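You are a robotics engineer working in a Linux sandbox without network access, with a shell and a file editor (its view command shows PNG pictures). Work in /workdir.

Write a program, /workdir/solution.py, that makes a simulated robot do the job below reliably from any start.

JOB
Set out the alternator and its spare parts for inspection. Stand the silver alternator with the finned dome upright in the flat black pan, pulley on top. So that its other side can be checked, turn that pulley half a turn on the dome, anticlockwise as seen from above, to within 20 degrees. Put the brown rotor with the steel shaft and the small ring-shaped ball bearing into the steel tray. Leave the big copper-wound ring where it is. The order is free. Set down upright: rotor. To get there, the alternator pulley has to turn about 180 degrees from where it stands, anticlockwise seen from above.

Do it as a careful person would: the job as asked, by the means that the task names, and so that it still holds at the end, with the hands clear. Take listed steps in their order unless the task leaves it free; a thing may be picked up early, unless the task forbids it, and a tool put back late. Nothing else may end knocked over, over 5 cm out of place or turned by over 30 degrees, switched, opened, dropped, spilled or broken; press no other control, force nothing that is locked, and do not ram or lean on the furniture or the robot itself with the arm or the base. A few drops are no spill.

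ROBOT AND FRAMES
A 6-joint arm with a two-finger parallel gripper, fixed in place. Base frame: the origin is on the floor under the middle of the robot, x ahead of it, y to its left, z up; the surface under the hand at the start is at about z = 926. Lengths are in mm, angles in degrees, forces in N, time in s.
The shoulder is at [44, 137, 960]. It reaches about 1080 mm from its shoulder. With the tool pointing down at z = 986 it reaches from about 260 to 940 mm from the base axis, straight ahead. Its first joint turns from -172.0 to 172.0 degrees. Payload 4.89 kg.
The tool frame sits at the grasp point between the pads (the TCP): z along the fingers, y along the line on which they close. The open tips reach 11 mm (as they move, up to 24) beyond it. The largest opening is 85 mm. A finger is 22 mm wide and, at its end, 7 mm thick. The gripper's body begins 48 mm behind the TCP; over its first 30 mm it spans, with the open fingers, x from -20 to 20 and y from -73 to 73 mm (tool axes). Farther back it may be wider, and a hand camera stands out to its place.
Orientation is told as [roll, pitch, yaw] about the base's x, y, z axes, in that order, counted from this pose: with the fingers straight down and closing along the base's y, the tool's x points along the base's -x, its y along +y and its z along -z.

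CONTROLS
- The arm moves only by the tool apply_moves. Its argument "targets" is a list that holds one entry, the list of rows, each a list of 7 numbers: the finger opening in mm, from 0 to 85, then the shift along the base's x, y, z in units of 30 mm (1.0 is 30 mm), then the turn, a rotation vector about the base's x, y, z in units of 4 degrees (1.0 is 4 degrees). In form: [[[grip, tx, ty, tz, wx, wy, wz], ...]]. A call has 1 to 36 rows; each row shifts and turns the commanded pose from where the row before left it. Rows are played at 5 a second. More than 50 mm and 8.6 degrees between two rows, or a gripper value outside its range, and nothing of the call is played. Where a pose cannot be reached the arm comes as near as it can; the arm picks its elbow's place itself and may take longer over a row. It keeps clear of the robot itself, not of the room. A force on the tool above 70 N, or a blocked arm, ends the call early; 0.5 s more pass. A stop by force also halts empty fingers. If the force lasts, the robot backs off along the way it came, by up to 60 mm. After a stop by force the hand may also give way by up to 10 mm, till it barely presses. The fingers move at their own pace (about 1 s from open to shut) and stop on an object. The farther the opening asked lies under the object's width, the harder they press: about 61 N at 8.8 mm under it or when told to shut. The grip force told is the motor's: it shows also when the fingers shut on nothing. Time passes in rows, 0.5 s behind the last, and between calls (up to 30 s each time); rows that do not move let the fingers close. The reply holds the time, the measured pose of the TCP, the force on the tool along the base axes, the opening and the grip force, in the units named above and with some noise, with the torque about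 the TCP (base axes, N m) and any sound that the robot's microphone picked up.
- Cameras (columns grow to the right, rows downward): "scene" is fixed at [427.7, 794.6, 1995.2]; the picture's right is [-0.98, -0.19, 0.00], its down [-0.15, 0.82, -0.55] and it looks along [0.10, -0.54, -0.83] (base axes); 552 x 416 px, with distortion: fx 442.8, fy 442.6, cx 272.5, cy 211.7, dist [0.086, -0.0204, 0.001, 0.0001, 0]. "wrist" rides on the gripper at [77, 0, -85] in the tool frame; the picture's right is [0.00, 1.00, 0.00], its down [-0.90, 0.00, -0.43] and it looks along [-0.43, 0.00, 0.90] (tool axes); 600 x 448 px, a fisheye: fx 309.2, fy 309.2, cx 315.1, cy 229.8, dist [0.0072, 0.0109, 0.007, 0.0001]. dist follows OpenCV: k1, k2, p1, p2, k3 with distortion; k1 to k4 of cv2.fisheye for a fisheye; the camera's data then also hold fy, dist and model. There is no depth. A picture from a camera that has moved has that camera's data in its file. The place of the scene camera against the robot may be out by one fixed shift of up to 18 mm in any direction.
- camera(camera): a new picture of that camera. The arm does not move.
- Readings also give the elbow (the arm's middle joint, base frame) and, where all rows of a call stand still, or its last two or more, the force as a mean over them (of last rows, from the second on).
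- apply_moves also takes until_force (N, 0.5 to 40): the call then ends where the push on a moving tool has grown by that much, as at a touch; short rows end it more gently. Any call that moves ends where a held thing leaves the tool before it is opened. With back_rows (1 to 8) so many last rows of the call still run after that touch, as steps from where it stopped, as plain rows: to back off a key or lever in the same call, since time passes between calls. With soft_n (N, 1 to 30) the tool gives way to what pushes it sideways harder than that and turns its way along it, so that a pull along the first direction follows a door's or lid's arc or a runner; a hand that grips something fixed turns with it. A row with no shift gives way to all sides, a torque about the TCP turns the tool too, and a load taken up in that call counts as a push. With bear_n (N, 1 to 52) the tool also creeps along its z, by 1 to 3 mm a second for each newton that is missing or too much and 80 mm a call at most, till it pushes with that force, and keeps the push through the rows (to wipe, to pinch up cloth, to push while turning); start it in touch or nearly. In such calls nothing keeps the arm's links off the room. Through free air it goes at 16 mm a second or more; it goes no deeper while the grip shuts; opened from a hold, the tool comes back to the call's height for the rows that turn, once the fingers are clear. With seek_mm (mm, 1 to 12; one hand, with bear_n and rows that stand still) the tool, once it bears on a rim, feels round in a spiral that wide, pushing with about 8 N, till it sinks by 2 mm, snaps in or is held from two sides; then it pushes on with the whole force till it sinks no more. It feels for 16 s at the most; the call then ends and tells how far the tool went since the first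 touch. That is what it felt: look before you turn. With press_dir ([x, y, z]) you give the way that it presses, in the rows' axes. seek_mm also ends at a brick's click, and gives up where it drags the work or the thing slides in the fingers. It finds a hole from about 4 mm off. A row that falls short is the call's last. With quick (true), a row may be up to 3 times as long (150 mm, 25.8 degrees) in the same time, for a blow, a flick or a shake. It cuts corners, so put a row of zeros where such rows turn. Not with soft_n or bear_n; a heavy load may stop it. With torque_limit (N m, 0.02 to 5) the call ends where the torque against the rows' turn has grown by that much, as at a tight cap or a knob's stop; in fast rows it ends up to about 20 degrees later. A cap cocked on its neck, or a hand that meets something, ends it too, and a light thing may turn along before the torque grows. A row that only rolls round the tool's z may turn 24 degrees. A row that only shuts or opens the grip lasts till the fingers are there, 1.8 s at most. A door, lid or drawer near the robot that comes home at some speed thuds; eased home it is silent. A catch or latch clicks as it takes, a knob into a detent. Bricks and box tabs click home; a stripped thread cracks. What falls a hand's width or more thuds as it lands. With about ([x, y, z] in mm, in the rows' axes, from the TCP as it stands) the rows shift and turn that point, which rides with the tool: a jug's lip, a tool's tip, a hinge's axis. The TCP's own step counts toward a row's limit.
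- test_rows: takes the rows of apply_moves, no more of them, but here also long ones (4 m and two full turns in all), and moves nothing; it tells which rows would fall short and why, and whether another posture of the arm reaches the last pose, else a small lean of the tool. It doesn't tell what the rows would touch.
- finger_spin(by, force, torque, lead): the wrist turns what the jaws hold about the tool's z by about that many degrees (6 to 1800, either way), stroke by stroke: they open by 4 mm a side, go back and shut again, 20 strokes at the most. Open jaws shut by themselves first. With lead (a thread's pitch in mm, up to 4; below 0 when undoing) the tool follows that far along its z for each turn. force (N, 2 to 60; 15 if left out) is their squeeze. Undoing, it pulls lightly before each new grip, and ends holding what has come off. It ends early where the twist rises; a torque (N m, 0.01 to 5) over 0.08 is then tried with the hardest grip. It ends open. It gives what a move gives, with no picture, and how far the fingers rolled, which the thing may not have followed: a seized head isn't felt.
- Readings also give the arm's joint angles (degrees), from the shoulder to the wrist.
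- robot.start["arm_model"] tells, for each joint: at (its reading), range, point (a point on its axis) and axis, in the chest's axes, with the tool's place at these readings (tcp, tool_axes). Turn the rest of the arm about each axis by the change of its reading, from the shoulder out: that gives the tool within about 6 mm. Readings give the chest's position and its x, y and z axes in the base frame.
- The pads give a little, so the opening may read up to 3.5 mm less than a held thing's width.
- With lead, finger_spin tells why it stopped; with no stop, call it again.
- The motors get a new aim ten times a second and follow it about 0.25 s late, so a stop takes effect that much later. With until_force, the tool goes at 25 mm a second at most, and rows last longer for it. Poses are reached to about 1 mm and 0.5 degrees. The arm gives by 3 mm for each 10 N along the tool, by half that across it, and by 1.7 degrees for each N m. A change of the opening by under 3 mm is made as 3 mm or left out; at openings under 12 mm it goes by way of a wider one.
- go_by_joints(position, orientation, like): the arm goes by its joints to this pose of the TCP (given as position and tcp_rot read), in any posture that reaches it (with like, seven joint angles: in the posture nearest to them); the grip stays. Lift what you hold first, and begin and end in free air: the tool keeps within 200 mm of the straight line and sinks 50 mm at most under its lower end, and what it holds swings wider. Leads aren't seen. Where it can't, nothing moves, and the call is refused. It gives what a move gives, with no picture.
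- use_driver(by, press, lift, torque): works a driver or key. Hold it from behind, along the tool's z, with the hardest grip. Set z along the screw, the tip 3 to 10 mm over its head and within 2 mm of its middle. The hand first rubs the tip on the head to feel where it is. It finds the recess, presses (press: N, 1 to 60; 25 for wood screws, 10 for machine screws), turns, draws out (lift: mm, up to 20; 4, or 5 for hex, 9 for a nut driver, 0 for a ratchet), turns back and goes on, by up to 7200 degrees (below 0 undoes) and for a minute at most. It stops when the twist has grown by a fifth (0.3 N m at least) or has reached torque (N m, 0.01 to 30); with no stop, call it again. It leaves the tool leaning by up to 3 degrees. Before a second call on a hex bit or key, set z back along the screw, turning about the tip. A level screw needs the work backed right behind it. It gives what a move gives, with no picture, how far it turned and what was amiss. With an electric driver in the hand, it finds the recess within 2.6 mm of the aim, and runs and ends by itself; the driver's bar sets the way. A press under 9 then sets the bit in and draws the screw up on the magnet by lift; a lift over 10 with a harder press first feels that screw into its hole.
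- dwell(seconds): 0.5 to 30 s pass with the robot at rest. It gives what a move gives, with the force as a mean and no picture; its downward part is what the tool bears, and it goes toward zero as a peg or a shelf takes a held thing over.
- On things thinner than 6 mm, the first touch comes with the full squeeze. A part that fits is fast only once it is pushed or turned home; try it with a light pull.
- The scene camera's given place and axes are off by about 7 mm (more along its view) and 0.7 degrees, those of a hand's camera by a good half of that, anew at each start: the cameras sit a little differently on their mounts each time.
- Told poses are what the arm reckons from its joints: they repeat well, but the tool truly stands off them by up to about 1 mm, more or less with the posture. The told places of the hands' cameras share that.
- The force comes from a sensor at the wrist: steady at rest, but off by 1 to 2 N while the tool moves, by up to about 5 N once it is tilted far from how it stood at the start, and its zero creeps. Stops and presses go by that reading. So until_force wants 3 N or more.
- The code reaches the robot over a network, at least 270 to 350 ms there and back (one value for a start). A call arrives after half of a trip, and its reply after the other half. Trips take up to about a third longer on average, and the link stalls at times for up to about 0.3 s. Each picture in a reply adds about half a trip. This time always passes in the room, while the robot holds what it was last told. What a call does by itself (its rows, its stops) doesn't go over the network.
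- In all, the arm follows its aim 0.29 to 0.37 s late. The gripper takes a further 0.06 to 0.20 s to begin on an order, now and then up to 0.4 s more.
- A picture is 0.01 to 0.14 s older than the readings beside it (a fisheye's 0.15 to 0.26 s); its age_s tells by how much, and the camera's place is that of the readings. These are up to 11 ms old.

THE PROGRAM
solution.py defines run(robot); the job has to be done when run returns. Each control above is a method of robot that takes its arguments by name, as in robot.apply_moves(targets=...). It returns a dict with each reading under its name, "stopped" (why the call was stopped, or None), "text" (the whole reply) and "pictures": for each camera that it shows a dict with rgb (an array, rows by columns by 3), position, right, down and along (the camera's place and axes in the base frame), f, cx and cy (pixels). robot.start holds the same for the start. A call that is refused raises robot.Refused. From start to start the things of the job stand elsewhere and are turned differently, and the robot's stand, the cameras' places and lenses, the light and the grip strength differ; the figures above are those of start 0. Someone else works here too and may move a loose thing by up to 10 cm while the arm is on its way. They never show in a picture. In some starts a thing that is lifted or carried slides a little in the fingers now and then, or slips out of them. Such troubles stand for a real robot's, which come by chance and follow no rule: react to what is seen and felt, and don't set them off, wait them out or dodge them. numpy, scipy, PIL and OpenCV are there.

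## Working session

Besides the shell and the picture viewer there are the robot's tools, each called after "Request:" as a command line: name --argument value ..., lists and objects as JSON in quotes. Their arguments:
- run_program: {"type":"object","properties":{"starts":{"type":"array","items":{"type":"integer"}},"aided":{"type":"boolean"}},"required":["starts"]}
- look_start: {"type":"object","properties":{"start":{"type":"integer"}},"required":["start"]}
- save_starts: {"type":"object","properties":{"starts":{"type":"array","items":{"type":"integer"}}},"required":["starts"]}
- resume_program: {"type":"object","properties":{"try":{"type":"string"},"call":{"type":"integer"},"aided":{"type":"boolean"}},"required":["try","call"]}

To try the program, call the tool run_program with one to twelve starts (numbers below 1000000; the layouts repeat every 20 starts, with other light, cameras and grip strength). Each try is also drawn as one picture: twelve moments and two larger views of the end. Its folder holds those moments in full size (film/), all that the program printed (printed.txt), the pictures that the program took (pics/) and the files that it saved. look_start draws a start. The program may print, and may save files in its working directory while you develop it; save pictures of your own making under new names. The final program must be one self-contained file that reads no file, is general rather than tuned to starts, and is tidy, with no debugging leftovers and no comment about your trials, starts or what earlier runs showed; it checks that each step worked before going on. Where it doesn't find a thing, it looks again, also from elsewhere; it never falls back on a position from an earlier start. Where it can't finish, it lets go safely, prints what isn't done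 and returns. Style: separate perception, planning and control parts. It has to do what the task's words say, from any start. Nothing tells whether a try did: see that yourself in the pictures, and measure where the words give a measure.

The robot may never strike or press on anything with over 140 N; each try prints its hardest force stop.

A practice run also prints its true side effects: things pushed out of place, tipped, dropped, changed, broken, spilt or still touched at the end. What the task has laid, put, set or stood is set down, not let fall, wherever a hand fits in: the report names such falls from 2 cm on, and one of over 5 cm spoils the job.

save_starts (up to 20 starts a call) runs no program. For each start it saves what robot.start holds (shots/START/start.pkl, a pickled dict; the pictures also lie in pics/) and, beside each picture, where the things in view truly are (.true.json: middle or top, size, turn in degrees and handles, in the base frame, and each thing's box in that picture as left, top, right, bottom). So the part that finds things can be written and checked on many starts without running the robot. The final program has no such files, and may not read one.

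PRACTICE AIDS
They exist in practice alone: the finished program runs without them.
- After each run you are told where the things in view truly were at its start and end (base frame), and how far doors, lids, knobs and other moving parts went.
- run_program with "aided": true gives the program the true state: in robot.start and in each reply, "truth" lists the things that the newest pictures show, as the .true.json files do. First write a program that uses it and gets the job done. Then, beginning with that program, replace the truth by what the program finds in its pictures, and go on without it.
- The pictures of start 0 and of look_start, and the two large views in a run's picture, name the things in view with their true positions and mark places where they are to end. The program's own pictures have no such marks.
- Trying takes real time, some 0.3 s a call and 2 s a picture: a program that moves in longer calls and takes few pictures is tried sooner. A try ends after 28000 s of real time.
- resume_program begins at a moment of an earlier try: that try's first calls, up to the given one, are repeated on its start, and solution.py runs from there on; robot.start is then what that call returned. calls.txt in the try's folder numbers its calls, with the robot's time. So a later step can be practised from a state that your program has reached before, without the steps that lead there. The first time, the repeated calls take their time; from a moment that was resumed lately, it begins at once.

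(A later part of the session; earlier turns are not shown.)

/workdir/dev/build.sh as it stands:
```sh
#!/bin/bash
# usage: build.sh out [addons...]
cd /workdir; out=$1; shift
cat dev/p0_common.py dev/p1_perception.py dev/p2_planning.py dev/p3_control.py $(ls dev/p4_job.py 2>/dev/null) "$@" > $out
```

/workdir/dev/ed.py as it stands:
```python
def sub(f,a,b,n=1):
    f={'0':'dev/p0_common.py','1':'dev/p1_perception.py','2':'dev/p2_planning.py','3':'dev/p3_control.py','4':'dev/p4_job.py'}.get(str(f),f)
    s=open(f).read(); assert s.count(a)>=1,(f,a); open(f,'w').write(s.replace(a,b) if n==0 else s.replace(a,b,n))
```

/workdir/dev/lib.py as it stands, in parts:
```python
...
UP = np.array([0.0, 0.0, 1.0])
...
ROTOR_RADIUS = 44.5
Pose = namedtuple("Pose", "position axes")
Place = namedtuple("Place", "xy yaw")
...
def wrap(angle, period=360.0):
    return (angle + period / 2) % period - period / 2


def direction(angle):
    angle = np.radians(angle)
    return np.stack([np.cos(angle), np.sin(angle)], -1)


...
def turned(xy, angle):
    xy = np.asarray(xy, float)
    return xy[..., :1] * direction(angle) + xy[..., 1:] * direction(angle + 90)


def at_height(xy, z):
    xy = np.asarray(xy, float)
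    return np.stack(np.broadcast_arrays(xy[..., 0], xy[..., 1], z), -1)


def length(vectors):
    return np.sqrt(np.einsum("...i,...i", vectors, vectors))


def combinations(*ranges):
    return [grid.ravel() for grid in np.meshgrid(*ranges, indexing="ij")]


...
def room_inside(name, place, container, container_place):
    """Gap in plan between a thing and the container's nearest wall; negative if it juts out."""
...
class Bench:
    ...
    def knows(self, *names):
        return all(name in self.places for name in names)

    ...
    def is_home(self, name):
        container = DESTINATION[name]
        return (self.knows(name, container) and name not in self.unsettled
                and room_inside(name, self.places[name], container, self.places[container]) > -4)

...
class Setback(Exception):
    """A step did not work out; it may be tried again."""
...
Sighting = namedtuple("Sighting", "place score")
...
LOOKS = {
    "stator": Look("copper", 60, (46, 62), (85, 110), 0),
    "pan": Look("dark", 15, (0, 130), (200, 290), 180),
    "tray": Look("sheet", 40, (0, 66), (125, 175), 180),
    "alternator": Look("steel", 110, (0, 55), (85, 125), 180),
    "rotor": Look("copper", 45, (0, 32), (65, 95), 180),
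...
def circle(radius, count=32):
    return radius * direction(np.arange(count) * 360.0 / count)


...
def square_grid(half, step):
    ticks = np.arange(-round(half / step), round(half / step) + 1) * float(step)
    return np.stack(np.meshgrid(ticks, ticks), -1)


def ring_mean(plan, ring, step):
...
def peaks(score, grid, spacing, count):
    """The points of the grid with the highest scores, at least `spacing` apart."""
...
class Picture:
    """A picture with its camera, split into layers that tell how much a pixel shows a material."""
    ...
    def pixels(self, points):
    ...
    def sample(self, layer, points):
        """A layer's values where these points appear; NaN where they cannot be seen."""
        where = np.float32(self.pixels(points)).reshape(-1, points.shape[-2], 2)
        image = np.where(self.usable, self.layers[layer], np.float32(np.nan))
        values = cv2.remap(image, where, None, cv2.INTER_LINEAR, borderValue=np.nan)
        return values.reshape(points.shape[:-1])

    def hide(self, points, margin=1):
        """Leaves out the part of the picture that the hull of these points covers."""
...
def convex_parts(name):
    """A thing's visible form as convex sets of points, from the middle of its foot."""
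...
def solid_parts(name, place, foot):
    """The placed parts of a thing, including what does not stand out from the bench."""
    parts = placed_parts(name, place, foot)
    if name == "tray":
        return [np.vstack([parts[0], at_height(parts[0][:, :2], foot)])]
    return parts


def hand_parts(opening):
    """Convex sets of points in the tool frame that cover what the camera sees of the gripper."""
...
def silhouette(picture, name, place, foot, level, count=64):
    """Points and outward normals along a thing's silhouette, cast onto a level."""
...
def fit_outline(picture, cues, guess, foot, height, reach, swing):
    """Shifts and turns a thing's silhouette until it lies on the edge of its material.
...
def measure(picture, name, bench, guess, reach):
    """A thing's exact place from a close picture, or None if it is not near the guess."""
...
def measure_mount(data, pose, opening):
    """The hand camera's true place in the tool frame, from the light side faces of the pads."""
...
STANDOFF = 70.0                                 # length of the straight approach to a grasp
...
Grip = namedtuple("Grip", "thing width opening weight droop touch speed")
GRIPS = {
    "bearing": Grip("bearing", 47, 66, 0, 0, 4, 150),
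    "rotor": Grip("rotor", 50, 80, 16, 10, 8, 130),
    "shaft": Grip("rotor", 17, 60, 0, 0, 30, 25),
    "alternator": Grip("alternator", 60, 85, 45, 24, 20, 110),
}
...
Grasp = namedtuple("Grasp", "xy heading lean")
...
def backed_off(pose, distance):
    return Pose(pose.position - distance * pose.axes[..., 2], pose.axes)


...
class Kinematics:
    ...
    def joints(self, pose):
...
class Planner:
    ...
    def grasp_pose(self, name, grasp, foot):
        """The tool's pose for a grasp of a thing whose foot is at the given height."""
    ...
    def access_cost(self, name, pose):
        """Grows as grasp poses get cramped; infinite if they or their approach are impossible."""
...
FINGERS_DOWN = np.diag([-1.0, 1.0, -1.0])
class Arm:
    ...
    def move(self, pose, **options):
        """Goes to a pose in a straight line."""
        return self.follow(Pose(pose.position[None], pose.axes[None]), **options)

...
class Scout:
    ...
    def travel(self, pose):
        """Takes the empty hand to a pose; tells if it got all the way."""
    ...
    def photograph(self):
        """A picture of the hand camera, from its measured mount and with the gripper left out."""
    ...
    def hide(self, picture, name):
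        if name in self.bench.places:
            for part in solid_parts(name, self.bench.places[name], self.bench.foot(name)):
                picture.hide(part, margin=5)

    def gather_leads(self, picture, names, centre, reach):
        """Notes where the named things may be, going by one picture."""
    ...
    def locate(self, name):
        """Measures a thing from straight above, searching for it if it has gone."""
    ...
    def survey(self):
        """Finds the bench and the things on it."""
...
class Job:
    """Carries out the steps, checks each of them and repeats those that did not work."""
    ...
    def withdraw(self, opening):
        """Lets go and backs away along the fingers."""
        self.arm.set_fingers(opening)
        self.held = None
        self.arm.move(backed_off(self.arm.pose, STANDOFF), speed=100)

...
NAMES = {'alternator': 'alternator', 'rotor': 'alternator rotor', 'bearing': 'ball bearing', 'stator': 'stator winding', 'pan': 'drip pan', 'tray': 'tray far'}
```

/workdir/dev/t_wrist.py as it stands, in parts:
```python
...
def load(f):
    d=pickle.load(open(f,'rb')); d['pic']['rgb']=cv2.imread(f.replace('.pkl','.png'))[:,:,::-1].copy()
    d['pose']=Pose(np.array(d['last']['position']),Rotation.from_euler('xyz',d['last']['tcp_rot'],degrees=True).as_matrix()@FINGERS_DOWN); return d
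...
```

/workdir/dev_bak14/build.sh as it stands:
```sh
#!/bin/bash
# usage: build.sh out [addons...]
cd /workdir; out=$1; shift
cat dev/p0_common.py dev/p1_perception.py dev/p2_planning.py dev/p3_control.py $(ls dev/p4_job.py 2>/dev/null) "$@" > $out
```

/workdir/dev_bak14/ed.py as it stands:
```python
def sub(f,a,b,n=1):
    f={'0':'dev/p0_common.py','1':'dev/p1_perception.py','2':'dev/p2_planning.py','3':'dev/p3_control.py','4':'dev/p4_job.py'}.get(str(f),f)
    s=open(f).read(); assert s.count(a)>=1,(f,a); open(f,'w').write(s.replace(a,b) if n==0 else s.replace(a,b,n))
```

View /tmp/m.png

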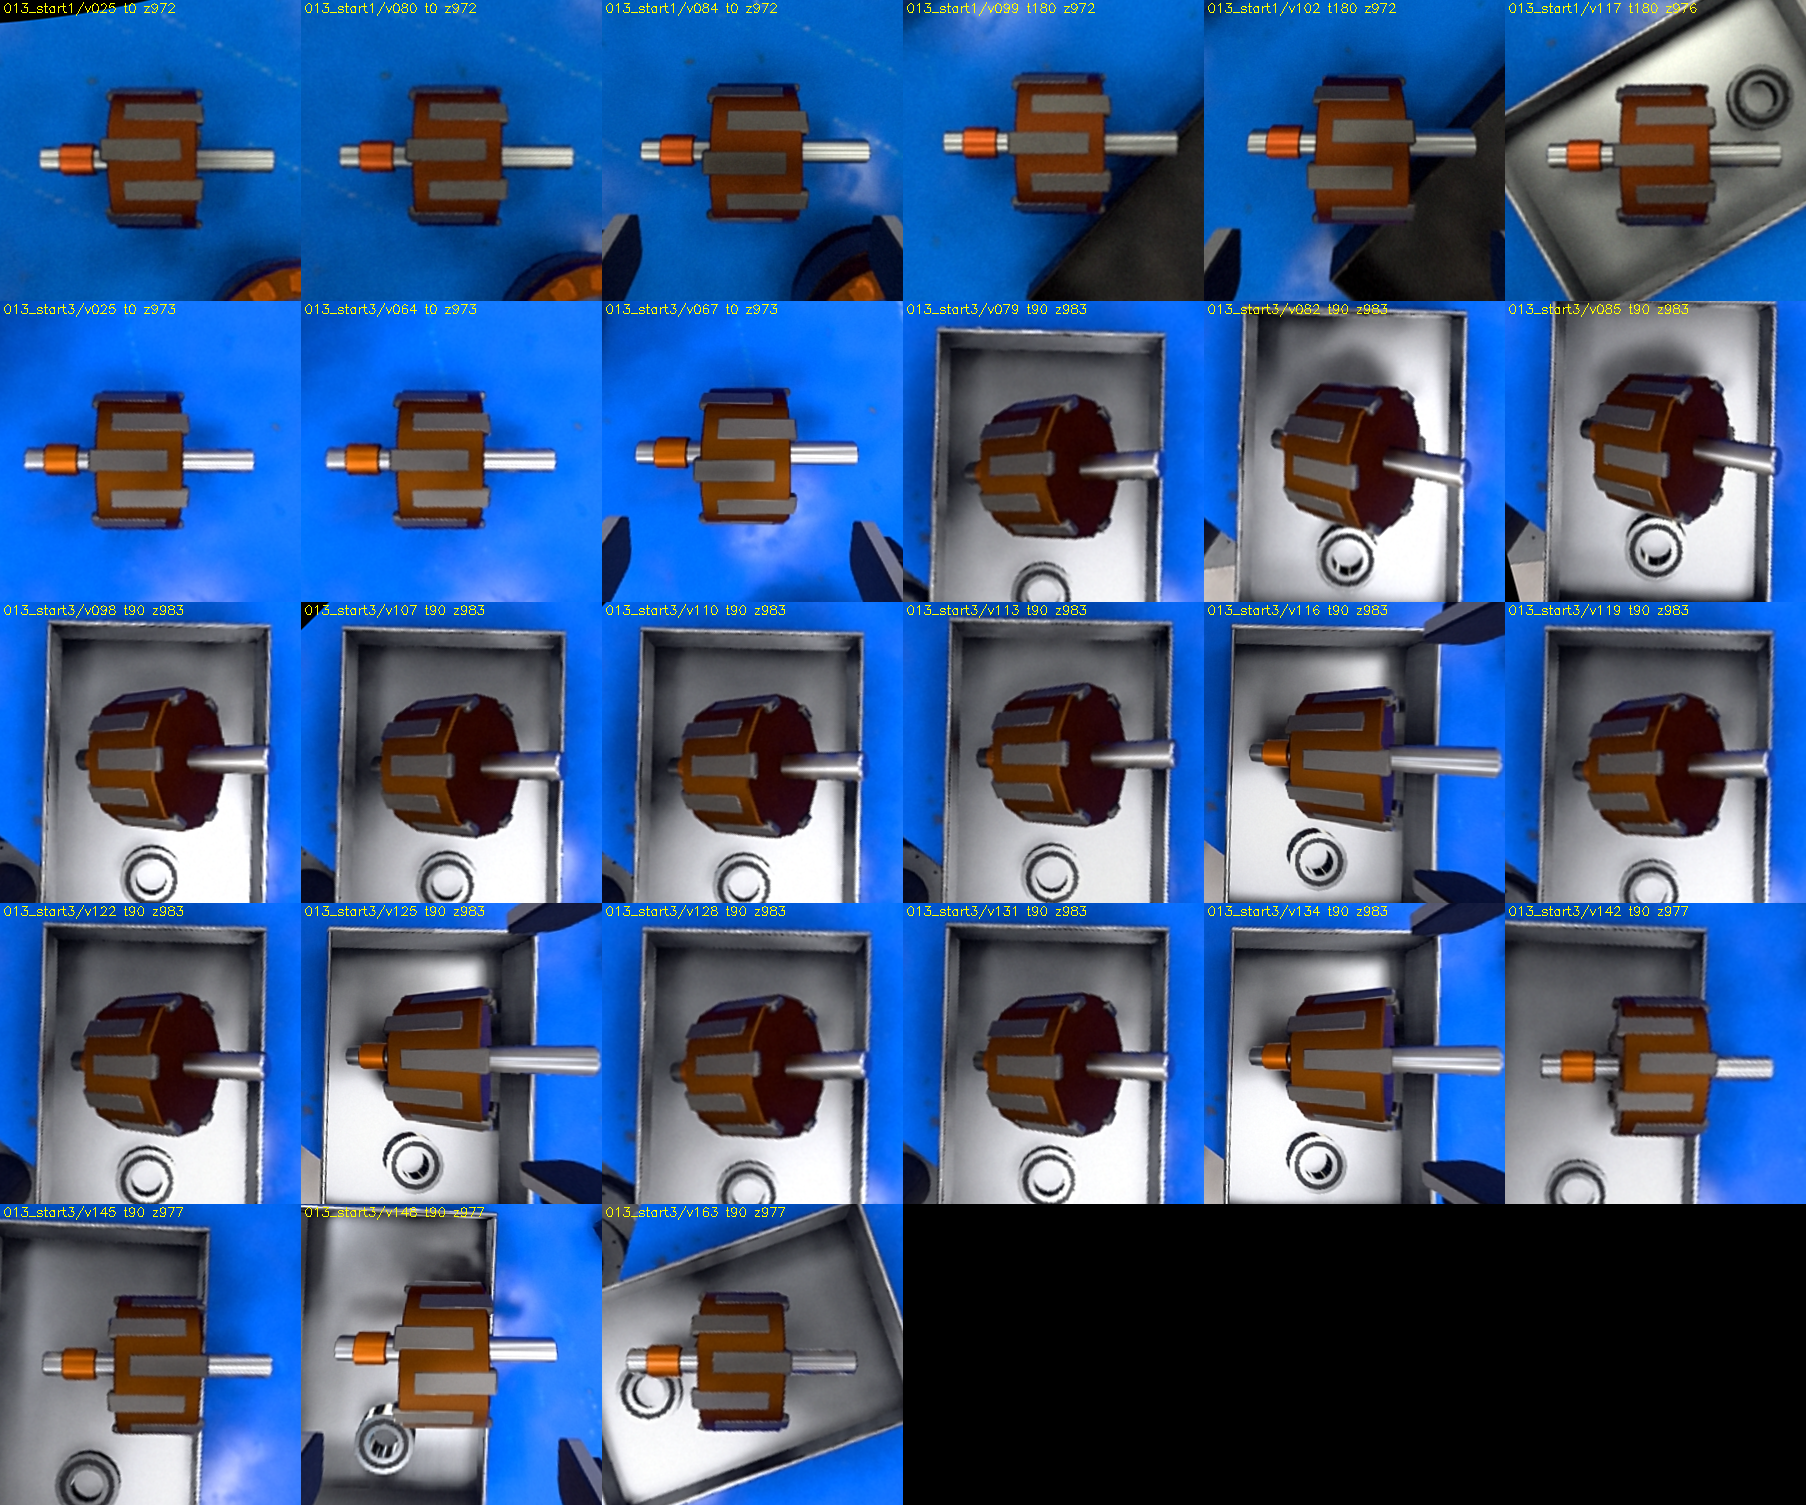

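```bash
cd /workdir && python - <<'E'
import sys; sys.path.insert(0,'dev')
from ed import sub
sub(0,'''ROTOR_RADIUS = 44.5
''','''ROTOR_RADIUS = 44.5
ROTOR_TIPPED = 36.0         # its pitch when it rests on one end of its shaft
''')
sub(0,'''Place = namedtuple("Place", "xy yaw")''','''Place = namedtuple("Place", "xy yaw pitch", defaults=[0.0])''')
sub(1,'''    return [at_height(place.xy + turned(part[:, :2], place.yaw), foot + part[:, 2])
            for part in convex_parts(name)]
''','''    axes = Rotation.from_euler("yz", (-place.pitch, place.yaw), degrees=True).as_matrix()
    origin = at_height(place.xy, foot) + ROTOR_RADIUS * (UP - axes[:, 2])
    return [origin + part @ axes.T for part in convex_parts(name)]
''')
sub(1,'''            score = 0.0
            for form, layer in cues:
                outline = silhouette(picture, form, Place(centre.xy, yaw), foot, level)
''','''            place, score = centre._replace(yaw=yaw), 0.0
            for form, layer in cues:
                outline = silhouette(picture, form, place, foot, level)
''')
sub(1,'''            options.append(Sighting(Place(centre.xy + shifts[score.argmax(), 0], yaw), score.max()))
''','''            place = place._replace(xy=centre.xy + shifts[score.argmax(), 0])
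            options.append(Sighting(place, score.max()))
''')
E
dev/build.sh dev/lib.py dev/dbg.py
cat > dev/t_tip.py <<'E'
import sys,glob; sys.path.insert(0,'/workdir/dev')
from lib import *
rows=[]
for run in sys.argv[2:]:
    for f in sorted(glob.glob(run+'/v*_wrist.pkl')):
        d=pickle.load(open(f,'rb')); t=d['truth'].get('alternator rotor')
        if not t or d['last']['width']<80: continue
        p=d['pic']; p['rgb']=cv2.imread(f[:-3]+'png')[:,:,::-1]; pic=Picture(p); c=np.array(t['centre'])
        s=pic.position-c
        if length(s)>min(480,1.4*s[2]): continue
        ax=Rotation.from_euler('xyz',d['last']['tcp_rot'],degrees=True).as_matrix()@FINGERS_DOWN
        for part in hand_parts(85): pic.hide(np.array(d['last']['position'])+part@ax.T,3)
        if not np.isfinite(pic.sample('red',c+at_height(circle(32),0.))).all(): continue
        st=d['truth'].get('stator winding')
        if st:
            for part in solid_parts('stator',Place(np.array(st['centre'][:2]),0.),st['foot_top_z'][0]): pic.hide(part,5)
        tipped=t['foot_top_z'][1]-t['foot_top_z'][0]>140
        foot=c[2]-(47 if tipped else 40)
        cues = [("rotor windings", "copper"), ("rotor", "unpainted")]
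        t0=time.time()
        r=[fit_outline(pic,cues,Place(c[:2]+(5,-5),0.,pt),foot,ROTOR_RADIUS,20,180) for pt in (0,-36,36)]
        b=max(r[1:],key=lambda x:x.score); e=b if tipped else r[0]
        rows.append((tipped,b.score-r[0].score,r[0].score))
        if tipped or b.score-r[0].score>float(sys.argv[1]): print(f,tipped,round(length(s)),round(np.degrees(np.arccos(s[2]/length(s)))),['%.2f'%x.score for x in r],e.place.xy-c[:2],round(wrap(e.place.yaw-t['yaw'])),'%.1fs'%(time.time()-t0))
r=np.array(rows); np.set_printoptions(precision=2)
for k in (0,1):
    if (r[:,0]==k).any(): print(k,(r[:,0]==k).sum(),np.percentile(r[r[:,0]==k,1],[0,5,50,95,100]))
E
python dev/t_tip.py -0.05 runs/013_start3 runs/016_start* runs/014_start12*
```

```text
runs/013_start3/v079_wrist.pkl True 316 5 ['0.35', '0.36', '0.45'] [-1.2 11.2] 4 0.4s
runs/013_start3/v082_wrist.pkl True 277 14 ['0.31', '0.29', '0.29'] [-2.6  7.4] -164 0.3s
runs/013_start3/v085_wrist.pkl True 278 14 ['0.26', '0.25', '0.28'] [  4.6 -10.2] 4 0.4s
runs/013_start3/v089_wrist.pkl True 401 10 ['0.30', '0.39', '0.34'] [5.  4.8] 175 0.4s
runs/013_start3/v095_wrist.pkl True 435 25 ['0.53', '0.58', '0.65'] [ 4.2 11. ] 4 0.4s
runs/013_start3/v098_wrist.pkl True 270 1 ['0.31', '0.31', '0.42'] [0.  0.3] -174 0.3s
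runs/013_start3/v104_wrist.pkl True 473 33 ['0.61', '0.62', '0.63'] [ 2.2 10.2] -35 0.3s
runs/013_start3/v107_wrist.pkl True 269 2 ['0.29', '0.38', '0.46'] [-4.8  4.4] -172 0.4s
runs/013_start3/v110_wrist.pkl True 270 3 ['0.27', '0.29', '0.34'] [1.  6.8] -1 0.4s
runs/013_start3/v113_wrist.pkl True 269 3 ['0.30', '0.30', '0.37'] [7.2 4.8] -1 0.4s
runs/013_start3/v116_wrist.pkl True 200 24 ['0.34', '0.25', '0.40'] [-4.7  8.4] -5 0.4s
runs/013_start3/v119_wrist.pkl True 314 4 ['0.36', '0.39', '0.47'] [-2.5  3. ] 179 0.4s
runs/013_start3/v122_wrist.pkl True 270 1 ['0.36', '0.37', '0.45'] [3.3 6.4] -1 0.4s
runs/013_start3/v125_wrist.pkl True 201 24 ['0.33', '0.25', '0.43'] [-1.5  0.7] 2 0.4s
runs/013_start3/v128_wrist.pkl True 315 4 ['0.35', '0.38', '0.46'] [-2.2  3.4] 179 0.4s
runs/013_start3/v131_wrist.pkl True 269 2 ['0.34', '0.31', '0.40'] [3.3 6.7] -1 0.4s
runs/013_start3/v134_wrist.pkl True 200 24 ['0.33', '0.27', '0.43'] [-1.7  0.4] 2 0.4s
runs/016_start201/v139_wrist.pkl False 239 21 ['0.32', '0.30', '0.30'] [ 24.6 -19.3] -90 0.4s
runs/016_start205/v144_wrist.pkl False 232 17 ['0.35', '0.26', '0.35'] [-8.6 -2.4] -92 0.4s
runs/016_start209/v086_wrist.pkl True 280 13 ['0.44', '1.07', '1.06'] [0.  7.4] 0 0.4s
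runs/016_start209/v089_wrist.pkl True 273 2 ['0.36', '1.05', '1.00'] [0.2 7.5] 0 0.4s
runs/016_start209/v092_wrist.pkl True 196 23 ['0.33', '0.81', '0.74'] [ 2.3 -6.2] -1 0.4s
runs/016_start209/v098_wrist.pkl True 273 3 ['0.39', '1.04', '0.98'] [-4.4  4.8] 0 0.4s
runs/016_start209/v101_wrist.pkl True 197 20 ['0.35', '0.78', '0.76'] [-1.7  7.7] 0 0.4s
runs/016_start209/v148_wrist.pkl True 274 3 ['0.36', '1.02', '0.95'] [-4.4  4.8] 0 0.4s
runs/016_start209/v160_wrist.pkl True 273 3 ['0.38', '1.01', '0.96'] [-4.   4.4] 0 0.4s
runs/016_start209/v163_wrist.pkl True 198 20 ['0.34', '0.80', '0.76'] [-1.7  8.1] 0 0.4s
runs/016_start209/v169_wrist.pkl True 273 2 ['0.37', '1.04', '0.97'] [-0.8  7.4] 0 0.4s
runs/016_start209/v172_wrist.pkl True 198 20 ['0.33', '0.79', '0.74'] [-2.2  8. ] 1 0.4s
runs/016_start209/v178_wrist.pkl True 273 3 ['0.37', '1.03', '0.99'] [-0.8  7.4] 0 0.4s
runs/016_start209/v181_wrist.pkl True 197 20 ['0.33', '0.79', '0.75'] [-2.4  7.8] 1 0.4s
runs/016_start209/v190_wrist.pkl True 273 3 ['0.37', '1.04', '0.98'] [-0.8  7.4] 0 0.4s
runs/016_start209/v202_wrist.pkl True 273 3 ['0.39', '1.05', '1.00'] [-0.8  7.4] 0 0.4s
runs/016_start209/v205_wrist.pkl True 200 22 ['0.37', '0.86', '0.83'] [-0.3  8.3] 0 0.4s
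runs/016_start209/v211_wrist.pkl True 273 3 ['0.36', '1.03', '0.99'] [0.5 7.5] 0 0.4s
runs/016_start209/v214_wrist.pkl True 197 20 ['0.34', '0.78', '0.74'] [-2.2  8. ] 1 0.4s
runs/016_start209/v220_wrist.pkl True 274 3 ['0.37', '1.04', '0.99'] [-0.8  7. ] 0 0.4s
runs/016_start209/v223_wrist.pkl True 196 23 ['0.34', '0.80', '0.74'] [ 1.8 -6. ] 0 0.4s
runs/016_start209/v232_wrist.pkl True 273 2 ['0.39', '1.05', '1.01'] [5.5 6. ] 0 0.4s
0 65 [-0.61 -0.51 -0.28 -0.1  -0.  ]
1 37 [-0.02  0.02  0.44  0.67  0.69]
```

```bash
cd /workdir && cat > dev/t_tipv.py <<'E'
import sys,glob; sys.path.insert(0,'/workdir/dev')
from lib import *
rows=[]
for f,pt in (('runs/013_start3/v110_wrist.pkl',36),('runs/013_start3/v082_wrist.pkl',36),('runs/016_start209/v089_wrist.pkl',-36),('runs/016_start209/v092_wrist.pkl',-36),('runs/013_start3/v163_wrist.pkl',0)):
    d=pickle.load(open(f,'rb')); t=d['truth'].get('alternator rotor')
    p=d['pic']; p['rgb']=cv2.imread(f[:-3]+'png')[:,:,::-1]; pic=Picture(p); c=np.array(t['centre'])
    g=square_grid(105,0.6); pts=at_height(c[:2]+g,c[2])
    im=cv2.remap(np.ascontiguousarray(p['rgb'][:,:,::-1]),np.float32(pic.pixels(pts)),None,cv2.INTER_CUBIC)
    o,_=silhouette(pic,'rotor',Place(c[:2],t['yaw'],pt),c[2]-44.5,c[2],200)
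    for q in o: cv2.circle(im,tuple(np.int32((q-c[:2]+105)/0.6).tolist()),1,(0,255,0),-1)
    rows.append(np.hstack([im]+[np.uint8(np.dstack([255*np.nan_to_num(pic.sample(l,pts))]*3)) for l in ('copper','unpainted','dark','steel')]))
cv2.imwrite('/tmp/m.png',np.vstack(rows))
E
python dev/t_tipv.py
```

```text
(no output)
```

View /tmp/m.png

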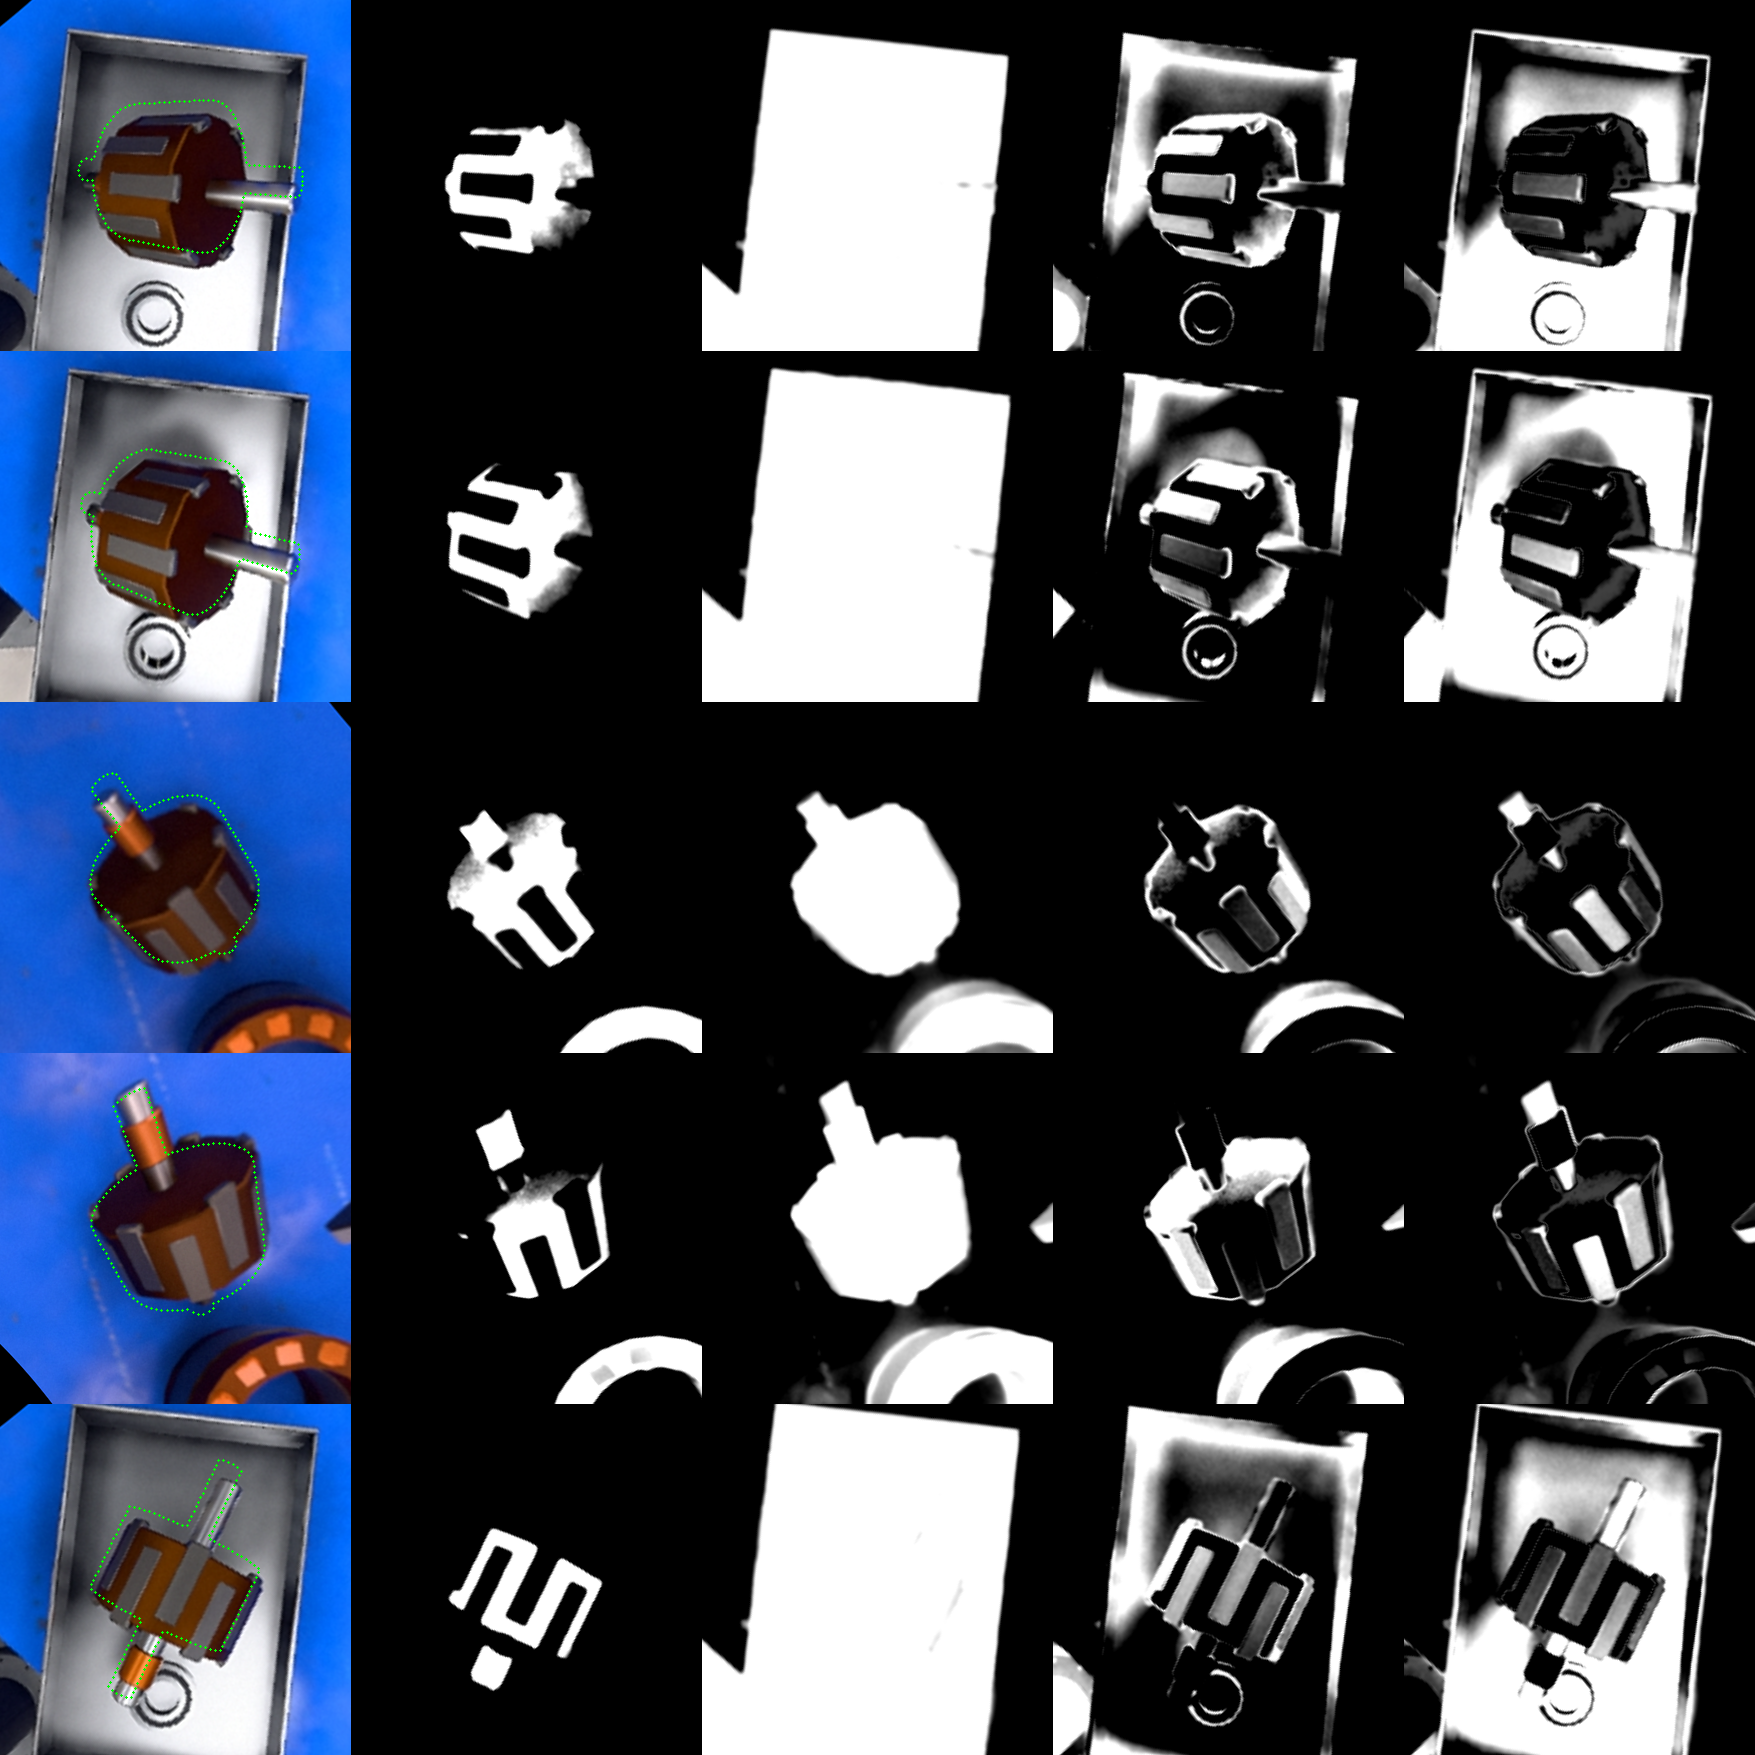

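```bash
cd /workdir && cat > dev/t_tip.py <<'E'
import sys,glob; sys.path.insert(0,'/workdir/dev')
from lib import *
SETS={'old':[("rotor windings", "copper"), ("rotor", "unpainted")],
      'three':[("rotor windings", "copper"), ("rotor", "unpainted"),("rotor windings","brown")],
      'brown':[("rotor", "unpainted"),("rotor windings","brown")],
      'mix':[("rotor", "unpainted"),("rotor windings","mix")]}
rows={k:[] for k in SETS}
for run in sys.argv[1:]:
    mount=None
    for f in sorted(glob.glob(run+'/v*_wrist.pkl'))[1:]:
        d=pickle.load(open(f,'rb')); t=d['truth'].get('alternator rotor')
        if not t or d['last']['width']<80: continue
        p=d['pic']; p['rgb']=cv2.imread(f[:-3]+'png')[:,:,::-1]; c=np.array(t['centre'])
        pose=Pose(np.array(d['last']['position']),Rotation.from_euler('xyz',d['last']['tcp_rot'],degrees=True).as_matrix()@FINGERS_DOWN)
        if mount is None: mount=measure_mount(p,pose,d['last']['width'])
        s=p['position']-c
        if length(s)>min(480,1.4*s[2]): continue
        pic=Picture(p,pose.position+pose.axes@mount-p['position'])
        pic.layers['brown']=pic.layers['copper']+pic.layers['dark']; pic.layers['mix']=pic.layers['copper']+0.6*pic.layers['dark']
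        for part in hand_parts(85): pic.hide(pose.position+part@pose.axes.T,3)
        if not np.isfinite(pic.sample('red',c+at_height(circle(32),0.))).all(): continue
        st=d['truth'].get('stator winding')
        if st:
            for part in solid_parts('stator',Place(np.array(st['centre'][:2]),0.),st['foot_top_z'][0]): pic.hide(part,5)
        tipped=t['foot_top_z'][1]-t['foot_top_z'][0]>140
        foot=c[2]-(47 if tipped else 40); intray=length(c[:2]-d['truth']['tray far']['top'][:2])<90
        for k,cues in SETS.items():
            r=[fit_outline(pic,cues,Place(c[:2]+(5,-5),0.,pt),foot,ROTOR_RADIUS,20,180) for pt in (0,-36,36)]
            b=max(r[1:],key=lambda x:x.score); e=b if tipped else r[0]
            ey=abs(wrap(e.place.yaw+180*(e.place.pitch<0)-t['yaw']-180*('209' in run))) if tipped else abs(wrap(e.place.yaw-t['yaw'],180))
            rows[k].append((tipped,intray,length(s)<340 and s[2]>0.9*length(s),b.score/max(r[0].score,.01),e.score,length(e.place.xy-c[:2]),ey))
np.set_printoptions(precision=2)
for k in SETS:
  r=np.array(rows[k]); print(k)
  for a,b,c in product((0,1),(0,1),(1,0)):
    m=(r[:,0]==a)&(r[:,1]==b)&(r[:,2]==c)
    if m.any(): print(' ','tip' if a else 'lvl','tray ' if b else 'bench','near' if c else 'far ',m.sum(),'ratio',np.percentile(r[m,3],[0,50,95,100]),'score',np.percentile(r[m,4],[0,5,50]),'xy',np.percentile(r[m,5],[50,95,100]),'yaw',np.percentile(r[m,6],[50,95,100]))
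E
time python dev/t_tip.py runs/013_start3 runs/016_start* runs/014_start*
```

```text
old
  lvl bench near 55 ratio [0.4  0.55 0.65 0.76] score [0.79 0.87 0.99] xy [1.78 3.51 3.74] yaw [0.5  0.88 1.25]
  lvl bench far  28 ratio [0.5  0.75 0.97 0.98] score [0.81 0.93 1.05] xy [3.07 5.48 5.64] yaw [0.5  1.66 4.25]
  lvl tray  near 63 ratio [0.43 0.59 0.88 1.07] score [0.28 0.38 0.56] xy [ 2.34  6.07 30.53] yaw [ 1.38  4.1  89.5 ]
  tip bench near 20 ratio [2.24 2.42 2.63 2.67] score [0.75 0.77 1.  ] xy [2.11 3.18 3.18] yaw [0.5  1.38 1.38]
  tip tray  near 14 ratio [0.95 1.33 1.76 1.77] score [0.31 0.33 0.46] xy [2.51 4.23 4.44] yaw [ 1.25 11.72 13.75]
  tip tray  far  3 ratio [1.09 1.33 1.37 1.37] score [0.44 0.46 0.7 ] xy [3.17 5.39 5.64] yaw [ 3.12 31.81 35.  ]
three
  lvl bench near 55 ratio [0.5  0.57 0.66 0.75] score [1.12 1.2  1.54] xy [1.48 3.05 3.47] yaw [0.5  1.   1.25]
  lvl bench far  28 ratio [0.47 0.77 0.93 1.06] score [1.21 1.51 1.7 ] xy [3.14 5.72 6.5 ] yaw [0.5  1.75 4.25]
  lvl tray  near 63 ratio [0.44 0.6  0.81 0.86] score [0.56 0.72 1.04] xy [2.96 4.69 5.14] yaw [1.5  3.34 3.5 ]
  tip bench near 20 ratio [1.77 2.3  2.47 2.48] score [1.08 1.09 1.38] xy [2.18 2.79 2.79] yaw [0.5  2.38 2.38]
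  tip tray  near 14 ratio [1.19 1.54 1.79 1.9 ] score [0.59 0.61 0.75] xy [5.47 6.82 7.07] yaw [124.06 178.75 178.75]
  tip tray  far  3 ratio [1.29 1.39 1.65 1.68] score [0.9  0.91 1.  ] xy [3.53 5.2  5.38] yaw [ 4.38 33.62 36.88]
brown
  lvl bench near 55 ratio [0.49 0.57 0.64 0.74] score [0.86 0.89 1.23] xy [1.31 3.23 3.62] yaw [0.5  1.07 1.56]
  lvl bench far  28 ratio [0.48 0.77 0.95 1.  ] score [0.97 1.26 1.39] xy [3.3  5.85 6.06] yaw [0.5  1.58 2.5 ]
  lvl tray  near 63 ratio [0.58 0.74 1.17 1.2 ] score [0.33 0.36 0.47] xy [3.21 5.23 5.78] yaw [2.38 3.43 3.94]
  tip bench near 20 ratio [1.62 2.23 2.51 2.52] score [0.71 0.77 1.01] xy [2.38 2.87 3.19] yaw [0.5  2.38 2.38]
  tip tray  near 14 ratio [1.3  1.56 1.97 2.16] score [0.37 0.37 0.43] xy [ 5.73  8.32 11.8 ] yaw [159.69 175.62 175.62]
  tip tray  far  3 ratio [1.22 1.39 1.68 1.71] score [0.42 0.43 0.49] xy [4.27 4.67 4.71] yaw [145.   157.38 158.75]
mix
  lvl bench near 55 ratio [0.49 0.55 0.64 0.76] score [0.83 0.87 1.11] xy [1.46 3.25 3.47] yaw [0.5  0.91 1.25]
  lvl bench far  28 ratio [0.5  0.77 0.92 0.99] score [0.89 1.11 1.25] xy [3.14 5.56 5.98] yaw [0.5  1.66 2.5 ]
  lvl tray  near 63 ratio [0.46 0.67 0.85 0.92] score [0.29 0.35 0.5 ] xy [2.95 4.49 5.65] yaw [1.5  3.38 3.94]
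  tip bench near 20 ratio [1.87 2.61 2.8  2.82] score [0.72 0.73 1.  ] xy [2.02 2.66 4.  ] yaw [0.5  2.38 2.38]
  tip tray  near 14 ratio [1.32 1.77 2.06 2.23] score [0.33 0.33 0.4 ] xy [5.54 6.59 7.07] yaw [170.   176.28 177.5 ]
  tip tray  far  3 ratio [1.27 1.43 1.62 1.64] score [0.46 0.46 0.46] xy [5.21 5.54 5.58] yaw [ 8.12 37.38 40.62]
real	5m35.678s
user	5m33.095s
sys	0m2.597s
```

```bash
cd /workdir && python - <<'E'
import sys; sys.path.insert(0,'dev')
from ed import sub
sub(1,'''def measure_rotor(picture, centre, foot, reach):
    step = 3.0
''','''def tipped_pitch(picture, place, foot):
    """The pitch of a tipped rotor: its drum shows a dim face toward the raised end."""
    spots = turned(np.stack(combinations((25, -25), np.r_[-30:-14, 15:31]), -1), place.yaw)
    shade = picture.sample("red", at_height(place.xy + spots, foot + 60))
    ahead, behind = np.nan_to_num(shade).reshape(2, -1).mean(1)
    return ROTOR_TIPPED if ahead < behind else -ROTOR_TIPPED


def measure_rotor(picture, centre, foot, reach):
    """By its silhouette, lying level or, if that fits clearly better, tipped."""
    step = 3.0
''')
sub(1,'''    likely = (ring_mean(copper, (0, 40), step) - ring_mean(copper, (65, 85), step))
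    cues = [("rotor windings", "copper"), ("rotor", "unpainted")]
    found = [fit_outline(picture, cues, Place(xy, 0.0), foot, ROTOR_RADIUS, 20, 180)
             for xy in peaks(likely * (length(grid - centre) < reach), grid, 60, 2)]
    best = max(found, key=lambda sighting: sighting.score, default=None)
    return best.place if best and best.score > 0.35 else None
''','''    likely = ring_mean(copper, (0, 40), step) - ring_mean(copper, (65, 85), step)
    cues = [("rotor windings", "copper"), ("rotor windings", "brown"), ("rotor", "unpainted")]
    found = [fit_outline(picture, cues, Place(xy, 0.0, pitch), foot, ROTOR_RADIUS, 20, 180)
             for xy in peaks((likely - 0.06) * (length(grid - centre) < reach), grid, 60, 2)
             for pitch in (0.0, ROTOR_TIPPED, -ROTOR_TIPPED)]
    scores = [score * (0.88 if place.pitch else 1) for place, score in found]
    if max(scores, default=0) < 0.45:
        return None
    place = found[np.argmax(scores)].place
    return place._replace(pitch=tipped_pitch(picture, place, foot)) if place.pitch else place
''')
sub(1,'''                       "red": red / level, "blue": blue / level}''','''                       "brown": copper + dark, "red": red / level, "blue": blue / level}''')
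sub(0,'''        return (self.knows(name, container) and name not in self.unsettled
                and room_inside(name, self.places[name], container, self.places[container]) > -4)
''','''        if not self.knows(name, container) or name in self.unsettled or self.places[name].pitch:
            return False
        return room_inside(name, self.places[name], container, self.places[container]) > -4
''')
sub(2,'''    "shaft": Grip("rotor", 17, 60, 0, 0, 30, 25),
''','''    "shaft": Grip("rotor", 17, 60, 0, 0, 30, 25),
    "nudge": Grip("rotor", 0, 0, 0, 0, 12, 25),
''')
sub(2,'''        elif name == "alternator":  # by the pulley''','''        elif name == "nudge":       # with the fingertips just above a rotor that lies level
            ahead, height = corner_ahead, 2 * ROTOR_RADIUS + corner_below
        elif name == "alternator":  # by the pulley''')
sub(2,'''    def pulley_stroke(self''','''    def rotor_nudge(self, joints):
        """Two poses between which the shut fingers brush a tipped rotor toward its raised end."""
        place, foot = self.bench.places["rotor"], self.bench.foot("rotor")
        way = place.xy + np.outer((-50, 10), np.sign(place.pitch) * direction(place.yaw))
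        heading, lean = combinations(np.arange(-180, 180, 10), np.arange(-40, 61, 10))
        poses = [self.grasp_pose("nudge", Grasp(xy, heading, lean), foot) for xy in way]
        cost = (sum(self.access_cost("nudge", pose) for pose in poses) + abs(lean)
                + 0.02 * abs(self.kinematics.joints(poses[0])[:, 5] - joints[5]))
        if not np.isfinite(cost).any():
            raise Setback("the tipped rotor is out of reach")
        return [Pose(pose.position[cost.argmin()], pose.axes[cost.argmin()]) for pose in poses]

    def pulley_stroke(self''')
sub(4,'''    def slide_rotor(self, grasps):''','''    def level_rotor(self):
        """Rocks the rotor back onto its drum from the end of its shaft."""
        arm, grip = self.arm, GRIPS["nudge"]
        start, end = self.planner.rotor_nudge(arm.joints)
        arm.opening = grip.opening
        if (self.scout.travel(backed_off(start, STANDOFF))
                and arm.move(start, speed=grip.speed, until_force=grip.touch)):
            arm.move(end, speed=grip.speed, until_force=grip.touch)
        self.withdraw(grip.opening)
        self.scout.locate("rotor")

    def slide_rotor(self, grasps):''')
sub(4,'''        self.scout.locate(name)
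        if not self.bench.is_home(name):
            if name == "rotor" and''','''        self.scout.locate(name)
        if self.bench.places[name].pitch:
            self.level_rotor()
        if not self.bench.is_home(name):
            if name == "rotor" and''')
sub(4,'''        picture = self.scout.photograph()
        self.scout.hide(picture, "stator")
        seen = measure(picture, grip.thing, self.bench, known, 60)
        if grasp.lean > -12 or seen:
            if (not seen or length(seen.xy - known.xy) > min((grip.opening - grip.width) / 2, 12)
                    or grip.thing == "rotor" and abs(wrap(seen.yaw - known.yaw, 180)) > 8):
                raise Setback(f"the {name} is not where it was measured")
            if grasp.lean >= 0:
                grasp = grasp._replace(xy=(known.xy + seen.xy) / 2)
''','''        grasp = self.confirm(grip, grasp)
''')
sub(4,'''        known, foot = self.bench.places[grip.thing], self.bench.foot(grip.thing) + above
''','''        foot = self.bench.foot(grip.thing) + above
''')
sub(4,'''    def take_hold(self''','''    def confirm(self, grip, grasp):
        """Checks from close by that the thing is still there. Returns the grasp, refined."""
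        name, known = grip.thing, self.bench.places[grip.thing]
        picture = self.scout.photograph()
        self.scout.hide(picture, "stator")
        seen = measure(picture, name, self.bench, known, 60)
        if not seen and grasp.lean <= -12:      # too slanted a view to tell
            return grasp
        slack = 2 if name in self.bench.unsettled else 1
        if (not seen or length(seen.xy - known.xy) > slack * min(grip.opening - grip.width, 24) / 2
                or name == "rotor" and abs(wrap(seen.yaw - known.yaw, 180)) > slack * 8):
            raise Setback(f"the {name} is not where it was measured")
        return grasp._replace(xy=(known.xy + seen.xy) / 2) if grasp.lean >= 0 else grasp

    def take_hold(self''')
sub(4,'''        self.gather_leads(scene, LOOKS, self.base, 1250)
        bench.places =''','''        self.gather_leads(scene, LOOKS, self.base, 1250)
        self.gather_leads(self.photograph(), LOOKS, self.arm.pose.position[:2], 450)
        bench.places =''')
E
dev/build.sh dev/lib.py dev/dbg.py; cat dev/t_fp.py; cat dev/t_noise.py
cat > dev/t_lead.py <<'E'
import sys,os; sys.path.insert(0,'/workdir/dev')
from lib import *
for s in sorted(map(int,os.listdir('shots'))):
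    d=pickle.load(open(f'shots/{s}/start.pkl','rb'))
    T={t['name']:t for t in json.load(open(f'shots/{s}/pics/000_scene.true.json'))['things'][::-1]}
    class R:
        start=d; Refused=KeyError
        def camera(camera): return d
    job=Job(R); sc=job.scout
    def stop(): raise Setback()
    sc.feel_bench=stop
    with suppress(Setback): sc.survey()
    for n,c in sc.leads.items():
        t=T.get(NAMES[n])
        if not c: print(s,n,'none')
        elif t and length(c[0].place.xy-np.array(t.get('centre',t.get('top')))[:2])>75: print(s,n,t.get('centre',t.get('top'))[:2],*['%s %.2f'%(x.place.xy,x.score) for x in c[:3]])
E
python dev/t_lead.py
```

```text
import sys; sys.path.insert(0,'/workdir/dev')
from t_bias import *
name=sys.argv[2]; fn={'alternator':measure_alternator,'bearing':measure_bearing,'rotor':measure_rotor}[name]; tn={'alternator':'alternator pulley'}.get(name,NAMES[name])
for r in sorted(glob.glob(sys.argv[1])):
    fs=sorted(glob.glob(r+'/v*wrist.pkl')); D=[load(f) for f in fs]; m=mount_of(D); h=D[0]['truth']['alternator']['foot_top_z'][0]; out=[]; n=0
    for f,d in zip(fs,D):
        if d['last']['width']<80 or tn not in d['truth']: continue
        pic=pic_of(d,m); v=d['pose'].axes@CLEAR_SIGHT; c=pic.cast((pic.position+v)[None],h+50)[0]
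        p=fn(pic,c,h,200); t=np.array(d['truth'][tn]['centre'][:2])
        if p and length(p.xy-t)>25: out+=['FP',f[-14:-10],p.xy.round()]
        elif not p and length(t-c)<100: out+=['miss',f[-14:-10]]
        else: n+=bool(p)
    print(r,n,*out,flush=True)
import sys; sys.path.insert(0,'/workdir/dev')
from lib import *
import glob
for r in sys.argv[2:]:
  d=pickle.load(open('shots/%d/start.pkl'%(int(r.split('start')[1])%20),'rb')); K=Kinematics(d)
  for k in range(int(sys.argv[1])):
    rng=np.random.default_rng(k)
    v,q=pickle.load(open(sorted(glob.glob(r+'/b*.pkl'))[0],'rb')); B=Bench(**v); B.places={n:Place(p[0]+rng.normal(0,2,2),p[1]+rng.normal(0,1)) for n,p in B.places.items()}; P=Planner(K,B)
    out=[]; t0=time.time()
    for n in P.tray_order(q)+['alternator']:
        g,c=P.transfer(n,q)
        if g is None: out+=[n,'NONE']; continue
        dr,c2=P.drop(n,g); gap=lambda g,f: P.clearance(K.joints(P.grasp_pose(n,g,f))[None],GRIPS[n].opening,n)[0].round()
        out+=['|',n[:3],round(g.heading),g.lean,'c',round(c-c2),round(c2),'gap',gap(g,B.height),gap(dr,B.height+4),'n',np.isfinite(P.picks(n,q)[1]).sum()]
        B.places[n]=Place(dr.xy,dr.heading+90)
    print(r[-7:],*out,round(time.time()-t0),flush=True)
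2 alternator [417.0, 383.0] [ 247.7 1148.1] 0.18 [328.3 643.4] 0.13 [374.   59.5] 0.08
12 bearing [738.0, -272.0] [1011.4   17.7] 0.05 [1036.3   35.5] 0.05 [577.8  35.3] 0.05
47 bearing [940.0, 217.0] [1090.2 -541.3] 0.12 [1082.5 -603.3] 0.09 [856.5  50.6] 0.06
62 bearing [602.0, -316.0] [261.5 189.1] 0.16 [ 629.4 -822. ] 0.11 [ 610.7 -322.2] 0.11
88 tray [894.0, -162.0] [256. 300.] 0.07 [ 251.1 -318. ] 0.06 [255.7 243.6] 0.06
142 alternator [417.0, 383.0] [332.  763.1] 0.18 [ 353.7 1104.7] 0.14 [ 384.8 -473. ] 0.11
162 alternator [417.0, 383.0] [ 223.4 1210.2] 0.15 [309.8 734. ] 0.14 [309.8 734.2] 0.14
200 tray [982.0, -117.0] [397.6 401.2] 0.14 [245.  668.9] 0.07 [ 256.3 -282. ] 0.06
```

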